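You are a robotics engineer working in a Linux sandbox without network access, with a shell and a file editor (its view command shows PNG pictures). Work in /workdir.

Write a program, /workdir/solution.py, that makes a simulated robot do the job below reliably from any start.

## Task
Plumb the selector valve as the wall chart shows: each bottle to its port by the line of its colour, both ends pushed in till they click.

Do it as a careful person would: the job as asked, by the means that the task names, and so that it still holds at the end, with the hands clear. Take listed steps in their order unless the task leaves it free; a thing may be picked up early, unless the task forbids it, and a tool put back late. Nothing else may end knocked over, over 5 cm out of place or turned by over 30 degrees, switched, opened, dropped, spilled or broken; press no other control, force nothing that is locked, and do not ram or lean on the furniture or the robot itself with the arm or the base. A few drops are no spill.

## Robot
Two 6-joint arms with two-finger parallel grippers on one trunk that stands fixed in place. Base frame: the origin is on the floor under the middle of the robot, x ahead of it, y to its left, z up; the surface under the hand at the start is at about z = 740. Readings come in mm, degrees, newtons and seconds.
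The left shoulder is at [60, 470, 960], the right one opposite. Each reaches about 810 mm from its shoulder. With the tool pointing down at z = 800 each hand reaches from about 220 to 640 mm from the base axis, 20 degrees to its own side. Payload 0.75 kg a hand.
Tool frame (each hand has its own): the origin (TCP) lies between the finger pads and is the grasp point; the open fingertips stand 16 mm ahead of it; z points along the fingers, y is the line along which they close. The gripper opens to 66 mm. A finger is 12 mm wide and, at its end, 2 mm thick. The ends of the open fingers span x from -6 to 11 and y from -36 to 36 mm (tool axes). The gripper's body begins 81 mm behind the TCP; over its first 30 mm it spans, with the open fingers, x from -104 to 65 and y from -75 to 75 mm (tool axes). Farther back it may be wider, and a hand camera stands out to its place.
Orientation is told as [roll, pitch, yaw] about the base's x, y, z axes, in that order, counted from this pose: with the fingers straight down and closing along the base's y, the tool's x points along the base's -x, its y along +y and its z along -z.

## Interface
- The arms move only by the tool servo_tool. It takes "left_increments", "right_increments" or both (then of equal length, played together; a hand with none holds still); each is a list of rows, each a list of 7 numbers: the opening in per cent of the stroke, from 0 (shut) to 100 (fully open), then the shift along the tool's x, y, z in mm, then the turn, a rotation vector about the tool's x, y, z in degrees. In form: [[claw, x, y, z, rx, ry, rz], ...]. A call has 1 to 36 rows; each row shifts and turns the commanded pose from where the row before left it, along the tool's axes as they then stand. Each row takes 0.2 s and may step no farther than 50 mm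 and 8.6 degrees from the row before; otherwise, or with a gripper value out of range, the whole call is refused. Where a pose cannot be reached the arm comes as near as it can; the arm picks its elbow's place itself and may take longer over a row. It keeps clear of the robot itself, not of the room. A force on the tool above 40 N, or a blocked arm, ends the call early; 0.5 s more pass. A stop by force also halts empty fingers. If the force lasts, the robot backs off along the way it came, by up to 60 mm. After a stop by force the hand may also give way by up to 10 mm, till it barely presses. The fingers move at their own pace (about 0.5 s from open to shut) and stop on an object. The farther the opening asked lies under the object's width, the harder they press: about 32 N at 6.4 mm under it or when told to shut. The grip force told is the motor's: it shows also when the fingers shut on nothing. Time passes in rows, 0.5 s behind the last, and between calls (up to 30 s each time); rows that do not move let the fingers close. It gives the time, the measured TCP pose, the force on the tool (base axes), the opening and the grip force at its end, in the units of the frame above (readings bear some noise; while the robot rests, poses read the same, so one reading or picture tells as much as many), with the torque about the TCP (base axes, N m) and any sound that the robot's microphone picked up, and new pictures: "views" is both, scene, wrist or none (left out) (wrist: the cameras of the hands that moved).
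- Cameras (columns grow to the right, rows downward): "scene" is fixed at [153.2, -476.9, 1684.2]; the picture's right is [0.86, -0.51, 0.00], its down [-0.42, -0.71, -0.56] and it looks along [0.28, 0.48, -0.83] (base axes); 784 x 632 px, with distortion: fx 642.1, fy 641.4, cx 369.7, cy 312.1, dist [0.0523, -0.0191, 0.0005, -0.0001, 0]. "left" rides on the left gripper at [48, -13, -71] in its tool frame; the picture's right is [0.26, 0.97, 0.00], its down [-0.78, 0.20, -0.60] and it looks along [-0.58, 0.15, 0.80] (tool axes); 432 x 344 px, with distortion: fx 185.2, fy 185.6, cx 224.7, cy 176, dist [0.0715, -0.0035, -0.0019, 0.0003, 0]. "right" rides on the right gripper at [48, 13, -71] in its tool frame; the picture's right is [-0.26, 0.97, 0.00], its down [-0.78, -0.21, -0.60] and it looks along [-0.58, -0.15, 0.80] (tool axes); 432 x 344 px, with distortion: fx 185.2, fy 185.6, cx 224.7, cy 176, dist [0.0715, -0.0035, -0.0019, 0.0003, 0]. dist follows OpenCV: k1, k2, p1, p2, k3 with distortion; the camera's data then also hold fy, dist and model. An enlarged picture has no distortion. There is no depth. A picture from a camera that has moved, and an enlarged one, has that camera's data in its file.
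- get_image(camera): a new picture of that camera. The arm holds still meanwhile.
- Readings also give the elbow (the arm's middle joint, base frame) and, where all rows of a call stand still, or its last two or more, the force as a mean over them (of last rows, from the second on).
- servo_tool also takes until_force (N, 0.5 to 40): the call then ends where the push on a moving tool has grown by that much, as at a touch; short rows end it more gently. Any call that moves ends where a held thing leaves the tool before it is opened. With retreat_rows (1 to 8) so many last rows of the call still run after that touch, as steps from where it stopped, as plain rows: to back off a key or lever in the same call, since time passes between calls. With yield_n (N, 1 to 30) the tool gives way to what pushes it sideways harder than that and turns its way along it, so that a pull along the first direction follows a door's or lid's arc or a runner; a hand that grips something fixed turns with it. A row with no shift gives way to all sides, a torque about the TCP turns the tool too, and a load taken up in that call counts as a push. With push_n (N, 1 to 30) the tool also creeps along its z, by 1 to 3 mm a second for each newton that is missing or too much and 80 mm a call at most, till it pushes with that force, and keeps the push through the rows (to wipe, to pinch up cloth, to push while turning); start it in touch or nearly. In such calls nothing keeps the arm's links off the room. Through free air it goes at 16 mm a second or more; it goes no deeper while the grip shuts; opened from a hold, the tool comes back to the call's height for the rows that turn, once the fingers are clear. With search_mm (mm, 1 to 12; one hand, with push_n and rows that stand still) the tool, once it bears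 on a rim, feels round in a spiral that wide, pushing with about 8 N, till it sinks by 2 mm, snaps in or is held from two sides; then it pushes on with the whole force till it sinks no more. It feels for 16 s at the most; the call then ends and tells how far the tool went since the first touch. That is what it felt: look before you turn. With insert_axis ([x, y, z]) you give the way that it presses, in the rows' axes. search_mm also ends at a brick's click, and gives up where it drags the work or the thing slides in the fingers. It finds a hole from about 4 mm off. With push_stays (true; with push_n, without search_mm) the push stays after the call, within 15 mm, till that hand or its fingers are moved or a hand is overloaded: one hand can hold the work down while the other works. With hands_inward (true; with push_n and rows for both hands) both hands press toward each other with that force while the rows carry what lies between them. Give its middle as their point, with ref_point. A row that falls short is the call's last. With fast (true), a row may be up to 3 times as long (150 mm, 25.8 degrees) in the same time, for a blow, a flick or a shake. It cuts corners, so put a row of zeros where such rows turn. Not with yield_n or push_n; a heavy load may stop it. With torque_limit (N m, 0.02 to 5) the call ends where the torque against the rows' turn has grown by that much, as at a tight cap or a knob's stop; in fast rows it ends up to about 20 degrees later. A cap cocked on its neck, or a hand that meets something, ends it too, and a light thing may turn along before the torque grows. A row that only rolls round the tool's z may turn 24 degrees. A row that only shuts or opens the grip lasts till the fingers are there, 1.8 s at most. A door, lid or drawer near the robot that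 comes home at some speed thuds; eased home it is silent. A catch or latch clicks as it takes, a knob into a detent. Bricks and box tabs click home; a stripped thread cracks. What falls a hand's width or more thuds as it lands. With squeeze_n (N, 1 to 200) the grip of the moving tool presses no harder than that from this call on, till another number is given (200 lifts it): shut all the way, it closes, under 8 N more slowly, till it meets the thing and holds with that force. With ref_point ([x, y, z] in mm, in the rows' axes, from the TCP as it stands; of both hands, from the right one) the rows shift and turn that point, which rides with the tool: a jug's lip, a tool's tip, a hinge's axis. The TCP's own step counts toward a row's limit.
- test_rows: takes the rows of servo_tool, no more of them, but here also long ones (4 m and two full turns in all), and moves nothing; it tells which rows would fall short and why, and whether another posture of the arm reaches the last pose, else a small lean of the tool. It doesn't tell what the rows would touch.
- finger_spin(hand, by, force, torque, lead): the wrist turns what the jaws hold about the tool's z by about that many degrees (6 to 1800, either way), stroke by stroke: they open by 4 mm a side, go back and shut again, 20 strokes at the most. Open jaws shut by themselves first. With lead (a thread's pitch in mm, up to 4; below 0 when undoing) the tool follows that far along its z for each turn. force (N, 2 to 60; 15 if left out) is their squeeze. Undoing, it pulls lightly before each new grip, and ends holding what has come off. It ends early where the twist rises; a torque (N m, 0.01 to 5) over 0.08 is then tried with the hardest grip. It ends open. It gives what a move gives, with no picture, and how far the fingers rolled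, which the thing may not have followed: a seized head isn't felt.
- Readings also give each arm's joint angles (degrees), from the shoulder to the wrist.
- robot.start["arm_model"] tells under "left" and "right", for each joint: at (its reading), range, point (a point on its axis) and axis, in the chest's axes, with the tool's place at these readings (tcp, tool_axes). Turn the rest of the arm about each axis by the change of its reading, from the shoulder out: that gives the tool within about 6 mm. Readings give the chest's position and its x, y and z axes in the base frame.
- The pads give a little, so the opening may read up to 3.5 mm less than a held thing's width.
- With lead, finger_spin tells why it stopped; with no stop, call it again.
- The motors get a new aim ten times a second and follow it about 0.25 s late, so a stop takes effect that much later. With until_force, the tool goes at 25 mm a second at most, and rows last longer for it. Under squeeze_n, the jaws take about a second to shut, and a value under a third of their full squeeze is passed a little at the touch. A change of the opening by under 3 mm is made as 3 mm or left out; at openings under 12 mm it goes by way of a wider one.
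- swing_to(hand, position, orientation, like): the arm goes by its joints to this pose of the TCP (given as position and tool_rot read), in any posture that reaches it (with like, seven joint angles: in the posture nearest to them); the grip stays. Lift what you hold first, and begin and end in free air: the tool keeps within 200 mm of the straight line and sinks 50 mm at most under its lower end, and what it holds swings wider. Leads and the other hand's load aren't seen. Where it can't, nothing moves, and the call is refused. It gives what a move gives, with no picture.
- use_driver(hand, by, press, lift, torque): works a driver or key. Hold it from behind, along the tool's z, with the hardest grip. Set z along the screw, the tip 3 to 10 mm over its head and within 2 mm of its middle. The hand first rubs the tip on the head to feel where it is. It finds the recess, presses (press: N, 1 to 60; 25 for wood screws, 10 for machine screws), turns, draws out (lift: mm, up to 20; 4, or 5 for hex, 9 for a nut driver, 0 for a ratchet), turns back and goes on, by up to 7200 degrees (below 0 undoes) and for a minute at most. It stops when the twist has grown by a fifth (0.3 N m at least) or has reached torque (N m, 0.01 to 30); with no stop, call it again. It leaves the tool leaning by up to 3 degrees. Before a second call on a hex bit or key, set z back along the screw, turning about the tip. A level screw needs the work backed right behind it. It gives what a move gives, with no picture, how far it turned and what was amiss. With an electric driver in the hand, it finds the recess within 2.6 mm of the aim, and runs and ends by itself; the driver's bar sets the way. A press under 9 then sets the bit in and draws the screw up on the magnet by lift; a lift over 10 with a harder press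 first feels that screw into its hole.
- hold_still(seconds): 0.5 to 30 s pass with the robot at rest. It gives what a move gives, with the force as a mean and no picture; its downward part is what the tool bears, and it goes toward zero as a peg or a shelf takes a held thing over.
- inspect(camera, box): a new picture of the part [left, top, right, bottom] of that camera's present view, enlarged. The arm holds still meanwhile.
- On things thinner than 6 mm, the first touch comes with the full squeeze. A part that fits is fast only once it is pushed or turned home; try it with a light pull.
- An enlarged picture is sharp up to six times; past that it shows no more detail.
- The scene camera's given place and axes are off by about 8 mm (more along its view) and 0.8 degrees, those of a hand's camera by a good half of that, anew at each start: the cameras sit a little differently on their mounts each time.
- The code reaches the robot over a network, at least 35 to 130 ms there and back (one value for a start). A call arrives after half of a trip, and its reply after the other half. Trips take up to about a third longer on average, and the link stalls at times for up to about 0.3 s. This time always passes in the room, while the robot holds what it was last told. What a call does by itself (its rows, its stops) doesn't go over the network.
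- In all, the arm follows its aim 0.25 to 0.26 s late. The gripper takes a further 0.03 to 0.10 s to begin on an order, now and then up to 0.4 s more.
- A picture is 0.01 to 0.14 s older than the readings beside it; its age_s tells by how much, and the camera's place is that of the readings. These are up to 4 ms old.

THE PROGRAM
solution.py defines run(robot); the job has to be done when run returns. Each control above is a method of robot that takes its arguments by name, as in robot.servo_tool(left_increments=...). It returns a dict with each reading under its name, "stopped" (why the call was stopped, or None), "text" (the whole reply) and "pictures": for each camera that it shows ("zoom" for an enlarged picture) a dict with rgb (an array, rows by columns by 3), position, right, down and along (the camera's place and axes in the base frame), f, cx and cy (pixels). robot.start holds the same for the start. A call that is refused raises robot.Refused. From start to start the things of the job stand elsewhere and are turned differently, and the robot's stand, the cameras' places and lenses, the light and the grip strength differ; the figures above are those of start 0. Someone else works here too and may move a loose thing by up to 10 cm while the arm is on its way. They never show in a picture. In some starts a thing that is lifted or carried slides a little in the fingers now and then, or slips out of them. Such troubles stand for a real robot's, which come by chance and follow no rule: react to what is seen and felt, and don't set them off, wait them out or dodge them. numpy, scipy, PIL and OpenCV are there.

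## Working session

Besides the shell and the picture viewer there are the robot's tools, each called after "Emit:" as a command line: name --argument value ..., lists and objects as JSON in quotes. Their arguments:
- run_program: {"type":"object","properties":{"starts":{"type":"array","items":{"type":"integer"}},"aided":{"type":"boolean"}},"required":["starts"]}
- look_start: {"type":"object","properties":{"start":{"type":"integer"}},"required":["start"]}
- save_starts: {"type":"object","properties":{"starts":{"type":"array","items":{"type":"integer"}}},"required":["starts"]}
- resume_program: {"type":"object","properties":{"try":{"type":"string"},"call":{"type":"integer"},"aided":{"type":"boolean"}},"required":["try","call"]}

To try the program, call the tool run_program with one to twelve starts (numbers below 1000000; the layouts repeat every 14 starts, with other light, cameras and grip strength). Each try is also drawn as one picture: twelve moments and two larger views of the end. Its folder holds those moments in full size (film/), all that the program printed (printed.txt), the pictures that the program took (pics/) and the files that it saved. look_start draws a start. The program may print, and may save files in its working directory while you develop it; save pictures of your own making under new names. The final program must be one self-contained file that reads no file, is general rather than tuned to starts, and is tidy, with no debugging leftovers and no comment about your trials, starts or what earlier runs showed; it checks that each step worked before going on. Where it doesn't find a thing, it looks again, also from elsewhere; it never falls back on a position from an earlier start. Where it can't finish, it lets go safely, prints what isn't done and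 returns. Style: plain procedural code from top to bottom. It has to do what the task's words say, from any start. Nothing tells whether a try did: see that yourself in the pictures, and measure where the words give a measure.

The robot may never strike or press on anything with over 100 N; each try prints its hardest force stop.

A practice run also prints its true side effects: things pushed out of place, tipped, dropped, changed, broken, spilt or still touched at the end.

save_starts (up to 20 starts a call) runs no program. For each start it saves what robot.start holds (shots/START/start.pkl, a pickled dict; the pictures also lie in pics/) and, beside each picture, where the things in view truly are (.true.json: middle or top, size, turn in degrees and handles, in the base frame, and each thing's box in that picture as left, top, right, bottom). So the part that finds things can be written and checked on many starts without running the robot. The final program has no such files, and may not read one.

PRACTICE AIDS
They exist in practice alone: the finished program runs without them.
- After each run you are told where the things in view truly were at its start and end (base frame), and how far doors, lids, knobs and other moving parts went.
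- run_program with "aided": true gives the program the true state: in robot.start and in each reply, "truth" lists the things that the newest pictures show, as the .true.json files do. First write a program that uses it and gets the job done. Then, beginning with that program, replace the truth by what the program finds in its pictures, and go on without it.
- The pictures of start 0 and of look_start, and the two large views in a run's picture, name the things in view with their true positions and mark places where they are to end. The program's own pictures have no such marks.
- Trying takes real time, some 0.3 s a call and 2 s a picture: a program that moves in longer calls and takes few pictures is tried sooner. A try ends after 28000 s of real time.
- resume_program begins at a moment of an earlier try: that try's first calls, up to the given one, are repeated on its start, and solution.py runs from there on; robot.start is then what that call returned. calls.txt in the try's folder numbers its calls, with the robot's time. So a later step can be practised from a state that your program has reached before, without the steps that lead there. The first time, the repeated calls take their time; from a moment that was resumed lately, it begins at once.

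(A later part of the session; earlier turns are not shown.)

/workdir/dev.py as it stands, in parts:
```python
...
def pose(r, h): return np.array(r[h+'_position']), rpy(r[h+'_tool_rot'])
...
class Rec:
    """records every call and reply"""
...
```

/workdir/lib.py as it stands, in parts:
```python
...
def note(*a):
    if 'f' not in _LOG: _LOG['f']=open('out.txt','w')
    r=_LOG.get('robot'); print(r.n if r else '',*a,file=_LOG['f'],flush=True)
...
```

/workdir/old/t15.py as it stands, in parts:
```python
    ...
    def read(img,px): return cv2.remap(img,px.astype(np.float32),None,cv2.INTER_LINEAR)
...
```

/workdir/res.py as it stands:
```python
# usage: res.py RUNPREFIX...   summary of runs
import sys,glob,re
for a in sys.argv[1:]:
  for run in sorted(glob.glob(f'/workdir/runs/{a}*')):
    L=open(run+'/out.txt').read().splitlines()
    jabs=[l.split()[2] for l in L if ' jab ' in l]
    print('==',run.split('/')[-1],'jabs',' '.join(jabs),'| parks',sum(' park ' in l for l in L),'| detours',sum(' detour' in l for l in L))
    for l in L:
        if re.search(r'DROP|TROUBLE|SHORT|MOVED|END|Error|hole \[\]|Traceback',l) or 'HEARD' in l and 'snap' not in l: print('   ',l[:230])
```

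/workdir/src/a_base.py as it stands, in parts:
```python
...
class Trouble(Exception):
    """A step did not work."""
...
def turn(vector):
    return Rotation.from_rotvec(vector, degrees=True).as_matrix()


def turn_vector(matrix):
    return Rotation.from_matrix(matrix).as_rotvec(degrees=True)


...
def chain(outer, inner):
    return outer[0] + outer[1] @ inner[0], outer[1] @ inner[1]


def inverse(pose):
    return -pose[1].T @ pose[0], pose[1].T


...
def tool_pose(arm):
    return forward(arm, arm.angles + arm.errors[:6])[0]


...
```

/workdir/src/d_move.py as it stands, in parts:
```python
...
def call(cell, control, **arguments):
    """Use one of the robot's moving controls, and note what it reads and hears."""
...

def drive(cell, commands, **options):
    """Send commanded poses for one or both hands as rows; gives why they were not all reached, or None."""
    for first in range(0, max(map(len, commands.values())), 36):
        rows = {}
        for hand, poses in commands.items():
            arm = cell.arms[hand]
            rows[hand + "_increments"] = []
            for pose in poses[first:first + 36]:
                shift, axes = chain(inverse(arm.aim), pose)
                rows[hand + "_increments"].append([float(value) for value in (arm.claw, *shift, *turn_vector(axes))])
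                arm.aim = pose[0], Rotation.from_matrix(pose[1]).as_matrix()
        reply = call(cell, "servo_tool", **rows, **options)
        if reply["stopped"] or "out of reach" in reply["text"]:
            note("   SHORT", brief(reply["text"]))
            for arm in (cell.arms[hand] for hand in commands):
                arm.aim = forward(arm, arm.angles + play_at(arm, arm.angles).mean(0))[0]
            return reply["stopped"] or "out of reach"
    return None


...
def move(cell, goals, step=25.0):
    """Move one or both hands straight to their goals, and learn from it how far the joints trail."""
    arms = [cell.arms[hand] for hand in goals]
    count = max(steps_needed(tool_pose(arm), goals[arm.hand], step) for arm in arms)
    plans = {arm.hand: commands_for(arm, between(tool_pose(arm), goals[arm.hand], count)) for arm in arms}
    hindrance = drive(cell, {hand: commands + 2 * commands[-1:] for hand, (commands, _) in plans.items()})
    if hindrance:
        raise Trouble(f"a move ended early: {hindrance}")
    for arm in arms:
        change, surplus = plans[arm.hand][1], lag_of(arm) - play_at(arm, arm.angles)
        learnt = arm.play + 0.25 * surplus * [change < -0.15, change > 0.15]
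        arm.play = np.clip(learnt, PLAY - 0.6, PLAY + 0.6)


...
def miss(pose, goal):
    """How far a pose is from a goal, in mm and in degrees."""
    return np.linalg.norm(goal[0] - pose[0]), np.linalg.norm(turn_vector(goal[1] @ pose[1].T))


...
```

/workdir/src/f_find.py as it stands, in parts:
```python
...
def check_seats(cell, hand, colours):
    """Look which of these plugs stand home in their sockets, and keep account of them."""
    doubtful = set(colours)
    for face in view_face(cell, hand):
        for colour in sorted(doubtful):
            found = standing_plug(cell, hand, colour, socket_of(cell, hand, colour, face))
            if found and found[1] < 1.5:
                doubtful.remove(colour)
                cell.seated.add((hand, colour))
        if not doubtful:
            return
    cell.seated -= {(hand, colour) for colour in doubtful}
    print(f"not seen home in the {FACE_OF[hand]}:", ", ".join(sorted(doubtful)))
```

View /workdir/view/m.png

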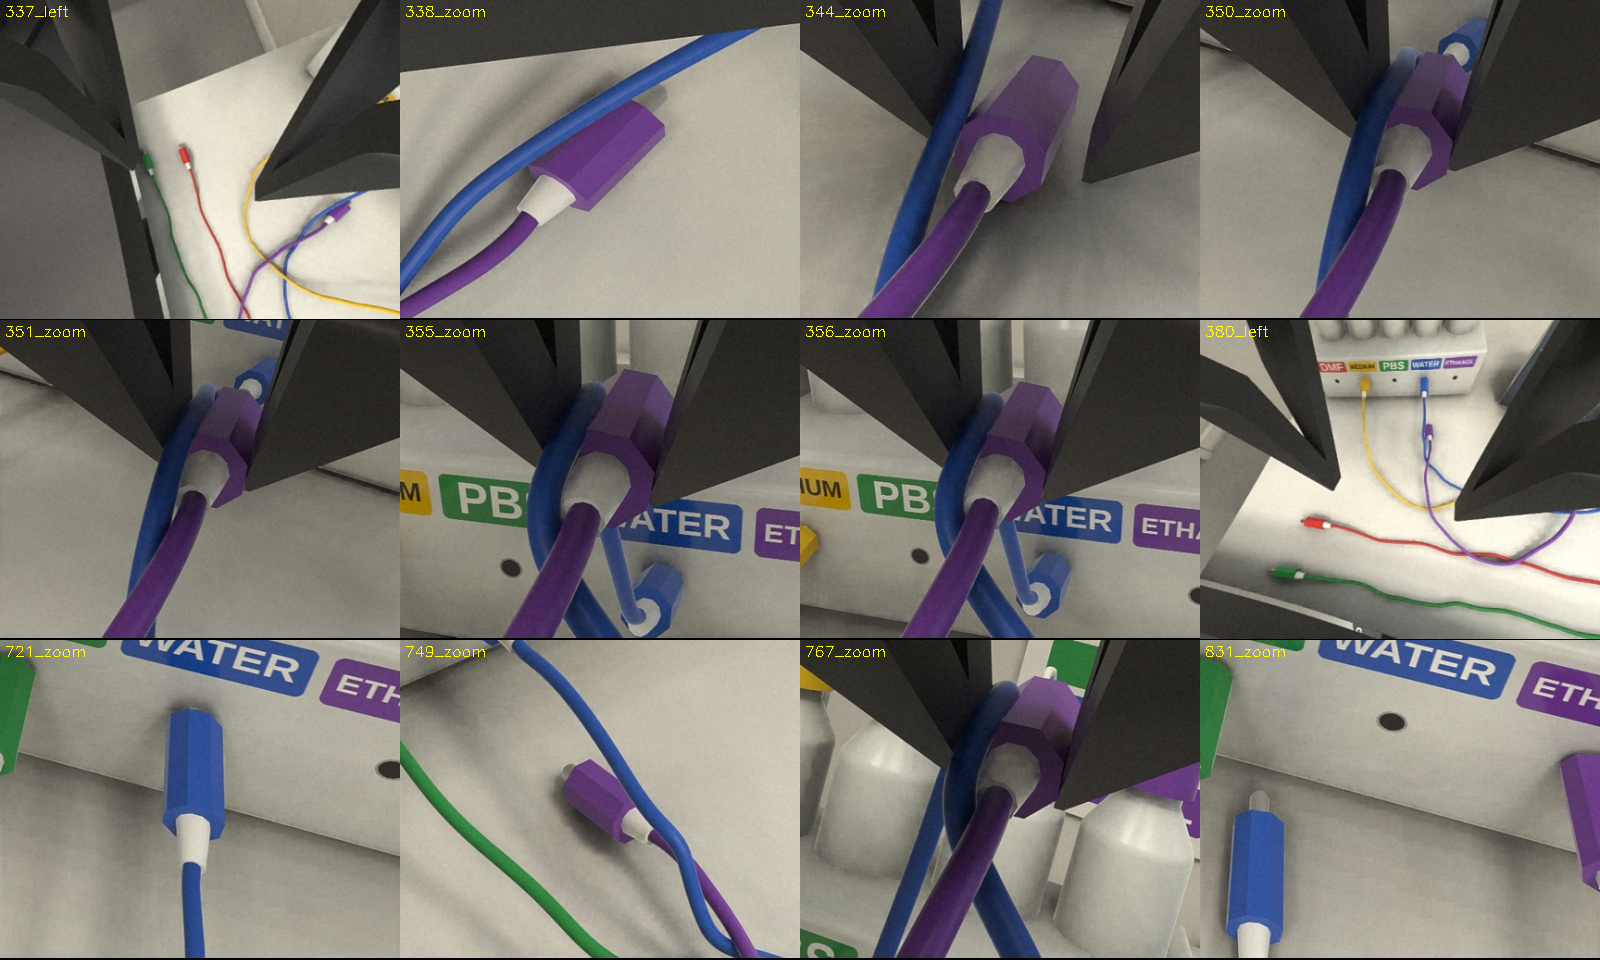

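```bash
cd /workdir && python - <<'EOF'
p='src/f_find.py'; s=open(p).read()
s=s.replace('found[1] < 1.5','found[1] < 0.9'); open(p,'w').write(s)
p='src/d_move.py'; s=open(p).read()
old='''                shift, axes = chain(inverse(arm.aim), pose)
                rows[hand + "_increments"].append([float(value) for value in (arm.claw, *shift, *turn_vector(axes))])
                arm.aim = pose[0], Rotation.from_matrix(pose[1]).as_matrix()
'''
new='''                shift, axes = chain(inverse(arm.aim), pose)
                step = np.r_[shift, turn_vector(axes)]
                step /= max(np.linalg.norm(step[:3]) / (49 * reach), np.linalg.norm(step[3:]) / (8.5 * reach), 1.0)
                rows[hand + "_increments"].append([arm.claw, *step.tolist()])
                arm.aim = chain(arm.aim, (step[:3], turn(step[3:])))
'''
assert old in s; s=s.replace(old,new)
s=s.replace('''def drive(cell, commands, **options):
    """Send commanded poses for one or both hands as rows; gives why they were not all reached, or None."""
''','''def drive(cell, commands, fast=False):
    """Send commanded poses for one or both hands as rows; gives why they were not all reached, or None."""
    reach = 3 if fast else 1
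''')
s=s.replace('reply = call(cell, "servo_tool", **rows, **options)','reply = call(cell, "servo_tool", **rows, fast=fast)')
old='''    for arm in arms:
        change, surplus'''
new='''    for arm in arms:
        if miss(tool_pose(arm), goals[arm.hand])[0] > 12: note("   BEHIND", miss(tool_pose(arm), goals[arm.hand]))
        if miss(tool_pose(arm), goals[arm.hand])[0] > 22:
            raise Trouble(f"something holds the {arm.hand} hand back")
        change, surplus'''
assert old in s; s=s.replace(old,new)
open(p,'w').write(s)
EOF
sed -i 's/DROP|TROUBLE/BEHIND|SHIFT|DROP|TROUBLE/' res.py
cat > drv_shift.py <<'EOF'
import sys; sys.path.insert(0,'/workdir')
import lib, traceback, numpy as np, dev
dev.Rec.cap=1200
def run(robot):
    rng=np.random.default_rng(int(abs(robot.start['left_position'][0]*10+robot.start['right_position'][1]*1000)))
    carry=lib.carry; todo={(str(c),str(rng.choice(['left','right']))) for c in lib.HUES}
    def carry2(cell,hand,colour):
        if (colour,hand) in todo:
            todo.remove((colour,hand)); a=rng.uniform(0,6.28); d=rng.uniform(30,100)*np.array([np.cos(a),np.sin(a),0])
            d[0]=min(d[0],50); f=cell.faces[hand]; yaw=rng.uniform(-15,15)
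            cell.faces[hand]=f[0]+d,lib.turn([0,0,yaw])@f[1]; lib.note('SHIFT',colour,hand,d,round(yaw))
        carry(cell,hand,colour)
    lib.carry=carry2
    try: lib.run(robot)
    except Exception:
        lib.note(traceback.format_exc()); raise
EOF
cp drv_shift.py solution.py
```

```text
(no output)
```

Emit:
run_program --starts '[26,29,35]' --aided true

```text
start 26: the program ran to its end; ended at 1310 s after 1078 calls; force stops 0; side effects: none; picture: runs/041_start26/film.png
truly, at the start (base frame, mm): green line middle [270.0, 69.0, 743.0]; green connector middle [249.0, 308.0, 747.0], turned 1.0 degrees; green connector middle [291.0, -171.0, 747.0], turned -3.0 degrees; red line middle [326.0, 55.0, 743.0]; red connector middle [313.0, 295.0, 747.0], turned -9.0 degrees; red connector middle [339.0, -186.0, 747.0], turned -2.0 degrees; purple line middle [367.0, 107.0, 743.0]; purple connector middle [354.0, 347.0, 747.0], turned -4.0 degrees; purple connector middle [379.0, -134.0, 747.0], turned -2.0 degrees; yellow line middle [407.0, 73.0, 743.0]; yellow connector middle [405.0, 314.0, 747.0], turned -6.0 degrees; yellow connector middle [409.0, -167.0, 747.0], turned -6.0 degrees; blue line middle [454.0, 138.0, 743.0]; blue connector middle [475.0, 378.0, 747.0], turned -11.0 degrees; blue connector middle [432.0, -102.0, 747.0], turned -12.0 degrees; bottle station middle [587.0, 235.0, 826.0], turned -77.0 degrees
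truly, at the end (base frame, mm): green line middle [465.0, 66.0, 769.0]; green connector middle [582.0, 241.0, 780.0], turned 73.0 degrees; green connector middle [510.0, -119.0, 780.0], turned -130.0 degrees; red line middle [465.0, 163.0, 765.0]; red connector middle [570.0, 340.0, 780.0], turned -83.0 degrees; red connector middle [509.0, -34.0, 780.0], turned -85.0 degrees; purple line middle [440.0, 42.0, 757.0]; purple connector middle [594.0, 142.0, 780.0], turned -78.0 degrees; purple connector middle [510.0, -77.0, 780.0], turned -121.0 degrees; yellow line middle [442.0, 148.0, 753.0]; yellow connector middle [577.0, 291.0, 780.0], turned -84.0 degrees; yellow connector middle [508.0, 9.0, 779.0], turned -93.0 degrees; blue line middle [468.0, 17.0, 757.0]; blue connector middle [588.0, 191.0, 780.0], turned 16.0 degrees; blue connector middle [510.0, -162.0, 780.0], turned -108.0 degrees; rotor plate middle [435.0, -515.0, 744.0], turned -90.0 degrees
the left hand has no room at its socket
the left hand has no room at its socket
the red plug does not click into the station
the left hand has lost hold of the red plug
the green plug does not click into the station
not seen home in the station: yellow
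all five lines are plugged in at both ends

start 29: the program crashed; ended at 1483 s after 1200 calls; force stops 0; side effects: none; picture: runs/041_start29/film.png
truly, at the start (base frame, mm): green line middle [223.0, -7.0, 743.0]; green connector middle [222.0, 234.0, 747.0], turned -4.0 degrees; green connector middle [225.0, -248.0, 747.0], turned -8.0 degrees; red line middle [269.0, 36.0, 743.0]; red connector middle [273.0, 276.0, 747.0], turned -13.0 degrees; red connector middle [266.0, -205.0, 747.0], turned -6.0 degrees; purple line middle [305.0, 41.0, 743.0]; purple connector middle [306.0, 282.0, 747.0], turned -7.0 degrees; purple connector middle [305.0, -200.0, 747.0], turned -5.0 degrees; yellow line middle [354.0, -39.0, 743.0]; yellow connector middle [348.0, 202.0, 747.0], turned -5.0 degrees; yellow connector middle [361.0, -280.0, 747.0], turned -5.0 degrees; blue line middle [431.0, -11.0, 743.0]; blue connector middle [446.0, 229.0, 747.0], turned -9.0 degrees; blue connector middle [416.0, -252.0, 747.0], turned -11.0 degrees; selector valve middle [549.0, -137.0, 797.0], turned -75.0 degrees
truly, at the end (base frame, mm): green line middle [223.0, -7.0, 743.0]; green connector middle [222.0, 234.0, 747.0], turned -4.0 degrees; green connector middle [225.0, -248.0, 747.0], turned -8.0 degrees; red line middle [485.0, 79.0, 778.0]; red connector middle [597.0, 268.0, 780.0], turned -69.0 degrees; red connector middle [474.0, -110.0, 780.0], turned -110.0 degrees; purple line middle [381.0, -34.0, 750.0]; purple connector middle [464.0, 96.0, 747.0], turned -143.0 degrees; purple connector middle [486.0, -154.0, 780.0], turned -72.0 degrees; yellow line middle [439.0, 93.0, 755.0]; yellow connector middle [590.0, 219.0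, 780.0], turned -14.0 degrees; yellow connector middle [464.0, -71.0, 780.0], turned -109.0 degrees; blue line middle [475.0, -56.0, 758.0]; blue connector middle [577.0, 120.0, 780.0], turned -79.0 degrees; blue connector middle [509.0, -236.0, 780.0], turned 117.0 degrees; selector valve middle [549.0, -137.0, 797.0], turned -75.0 degrees
the yellow plug does not click into the station
the purple plug has slid too far in the left hand
the left hand has no room at its socket
the left hand finds no loose purple plug
the left hand finds no loose purple plug
the left hand finds no loose purple plug
the left hand has no room at its socket
the purple plug does not click into the station
the red plug does not click into the station
the red plug does not click into the station
Traceback (most recent call last):
  File "solution.py", line 14, in run
    try: lib.run(robot)
         ~~~~~~~^^^^^^^
  File "/workdir/src/i_job.py", line 98, in run
    if not worked(plumb_all, cell):
           ~~~~~~^^^^^^^^^^^^^^^^^
  File "/workdir/src/i_job.py", line 7, in worked
    step(*arguments)
    ~~~~^^^^^^^^^^^^
  File "/workdir/src/i_job.py", line 86, in plumb_all
    plumb(cell, colour)
    ~~~~~^^^^^^^^^^^^^^
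  File "/workdir/src/i_job.py", line 57, in plumb
    worked(take_line, cell, colour)
    ~~~~~~^^^^^^^^^^^^^^^^^^^^^^^^^
  File "/workdir/src/i_job.py", line 7, in worked
    step(*arguments)
    ~~~~^^^^^^^^^^^^
  File "/workdir/src/i_job.py", line 43, in take_line
    if not worked(pick_up, cell, hand, colour):
           ~~~~~~^^^^^^^^^^^^^^^^^^^^^^^^^^^^^
  File "/workdir/src/i_job.py", line 7, in worked
    step(*arguments)
    ~~~~^^^^^^^^^^^^
  File "/workdir/src/g_grip.py", line 148, in pick_up
    plug = find_lying(cell, hand, colour)
  File "/workdir/src/f_find.py", line 88, in find_lying
    view = snap(cell, hand)
  File "/workdir/src/d_move.py", line 205, in snap
    return make_view(cell, camera, cell.robot.get_image(camera=camera)["pictures"][camera])
                                   ~~~~~~~~~~~~~~~~~~~~^^^^^^^^^^^^^^^
  File "/workdir/dev.py", line 26, in g
    if s.n>=s.cap: raise RuntimeError('call cap')
                   ^^^^^^^^^^^^^^^^^^^^^^^^^^^^^^
RuntimeError: call cap

start 35: the program ran to its end; ended at 785 s after 602 calls; force stops 0; side effects: none; picture: runs/041_start35/film.png
truly, at the start (base frame, mm): green line middle [233.0, 51.0, 743.0]; green connector middle [232.0, 291.0, 747.0], turned -4.0 degrees; green connector middle [235.0, -190.0, 747.0], turned -8.0 degrees; red line middle [281.0, 112.0, 743.0]; red connector middle [282.0, 353.0, 747.0], turned -13.0 degrees; red connector middle [281.0, -129.0, 747.0], turned -6.0 degrees; purple line middle [311.0, 75.0, 743.0]; purple connector middle [313.0, 315.0, 747.0], turned -8.0 degrees; purple connector middle [310.0, -166.0, 747.0], turned -5.0 degrees; yellow line middle [345.0, 71.0, 743.0]; yellow connector middle [349.0, 312.0, 747.0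], turned -8.0 degrees; yellow connector middle [342.0, -169.0, 747.0], turned -7.0 degrees; blue line middle [388.0, 84.0, 743.0]; blue connector middle [392.0, 325.0, 747.0], turned -6.0 degrees; blue connector middle [384.0, -157.0, 747.0], turned -8.0 degrees; bottle station middle [510.0, 236.0, 826.0], turned -90.0 degrees
truly, at the end (base frame, mm): green line middle [403.0, 50.0, 764.0]; green connector middle [445.0, 235.0, 780.0], turned 93.0 degrees; green connector middle [534.0, -103.0, 780.0], turned -102.0 degrees; red line middle [395.0, 149.0, 770.0]; red connector middle [445.0, 336.0, 780.0], turned 100.0 degrees; red connector middle [513.0, -19.0, 780.0], turned -74.0 degrees; purple line middle [374.0, 16.0, 754.0]; purple connector middle [446.0, 136.0, 780.0], turned -35.0 degrees; purple connector middle [523.0, -61.0, 780.0], turned -104.0 degrees; yellow line middle [369.0, 138.0, 756.0]; yellow connector middle [446.0, 286.0, 780.0], turned -77.0 degrees; yellow connector middle [502.0, 22.0, 779.0], turned -83.0 degrees; blue line middle [415.0, 5.0, 757.0]; blue connector middle [446.0, 186.0, 780.0], turned -83.0 degrees; blue connector middle [544.0, -144.0, 780.0], turned 149.0 degrees; bottle station middle [510.0, 236.0, 826.0], turned -90.0 degrees
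the valve is not to be seen where it stood
the valve is not to be seen where it stood
not seen home in the station: red
all five lines are plugged in at both ends
```

```bash
cd /workdir && python res.py 041 | cut -c1-150 | uniq | head -80
```

```text
== 041_start26 jabs 11 9.5 18X 11 8 18X 14X 11 14 14X 16X 2X 9.5 6.5X 11X 6.5 3.5X 18X 3.5X 9.5 6.5 9.5 | parks 5 | detours 0
    80 SHIFT blue left [-21.25  49.83   0.  ] 6
    82    FACE MOVED [536.93 228.23 783.43]
    89    hole []
    98    hole []
    175 SHIFT yellow left [21.58 48.43  0.  ] -3
    177    FACE MOVED [537.07 228.72 783.55]
    183    hole []
    192    hole []
    210    FACE MOVED [547.33 238.14 783.84]
    212 TROUBLE plug_in the left hand has no room at its socket
    290    hole []
    299    hole []
    346 SHIFT purple left [-4.14 74.62  0.  ] -7
    348    FACE MOVED [548.   238.17 783.45]
    373    FACE MOVED [557.85 234.55 784.27]
    380    hole []
    396    FACE MOVED [564.98 232.27 784.06]
    398 TROUBLE plug_in the left hand has no room at its socket
    475    hole []
    484    hole []
    530 SHIFT red left [-23.51 -77.61   0.  ] -2
    532    FACE MOVED [566.73 231.96 784.44]
    539    hole []
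    548    hole []
    564    FACE MOVED [572.07 236.76 783.92]
    571    hole []
    588    FACE MOVED [577.08 240.59 783.84]
    595    hole []
    601 TROUBLE plug_in the red plug does not click into the station
    677 TROUBLE plug_in the left hand has lost hold of the red plug
    734    FACE MOVED [580.56 243.57 784.09]
    741    hole []
    755    FACE MOVED [585.93 247.48 783.81]
    762    hole []
    813    hole []
    860    FACE MOVED [595.89 248.   784.04]
    867    hole []
    874 TROUBLE plug_in the green plug does not click into the station
    884 SHIFT green right [ 4.6  93.72  0.  ] -4
    888    FACE MOVED [514.86 -65.43 793.46]
    948    hole []
    957    hole []
    1021    HEARD pop
    1033    hole []
    1042    hole []
    1078 END []
== 041_start29 jabs 11 9.5 21X 14X 16X 11 8 16X 8 5X 14X 14X 12.5X 18X 16X 3.5X 14X 3.5X 12.5X 11 14X 14X 11X 12.5X 8 | parks 7 | detours 0
    82 SHIFT blue left [-36.29  17.28   0.  ] 6
    84    FACE MOVED [511.38 149.66 787.69]
    91    hole []
    100    hole []
    175 SHIFT yellow left [ 18.86 -45.82   0.  ] 4
    177    FACE MOVED [511.65 150.5  787.08]
    184    hole []
    212    FACE MOVED [521.52 158.17 787.18]
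    235    FACE MOVED [530.16 163.69 786.93]
    257 TROUBLE plug_in the yellow plug does not click into the station
    295    FACE MOVED [539.59 169.2  786.88]
    337    hole []
    344    hole []
    389 SHIFT purple left [ 31.46 -86.41   0.  ] -4
    396    FACE MOVED [539.71 169.02 788.1 ]
    420    FACE MOVED [545.41 165.16 787.59]
    423 TROUBLE plug_in the purple plug has slid too far in the left hand
    530    FACE MOVED [552.09 162.03 787.62]
    537    hole []
    553    FACE MOVED [557.27 161.14 787.31]
    555 TROUBLE plug_in the left hand has no room at its socket
    598 TROUBLE pick_up the left hand finds no loose purple plug
    632 TROUBLE pick_up the left hand finds no loose purple plug
    666 TROUBLE pick_up the left hand finds no loose purple plug
    715    hole []
    724    hole []
    741 TROUBLE plug_in the left hand has no room at its socket
    797    hole []
    806    hole []
    824    FACE MOVED [564.53 156.77 787.6 ]
    831    hole []
    848    FACE MOVED [573.33 154.29 787.45]
```

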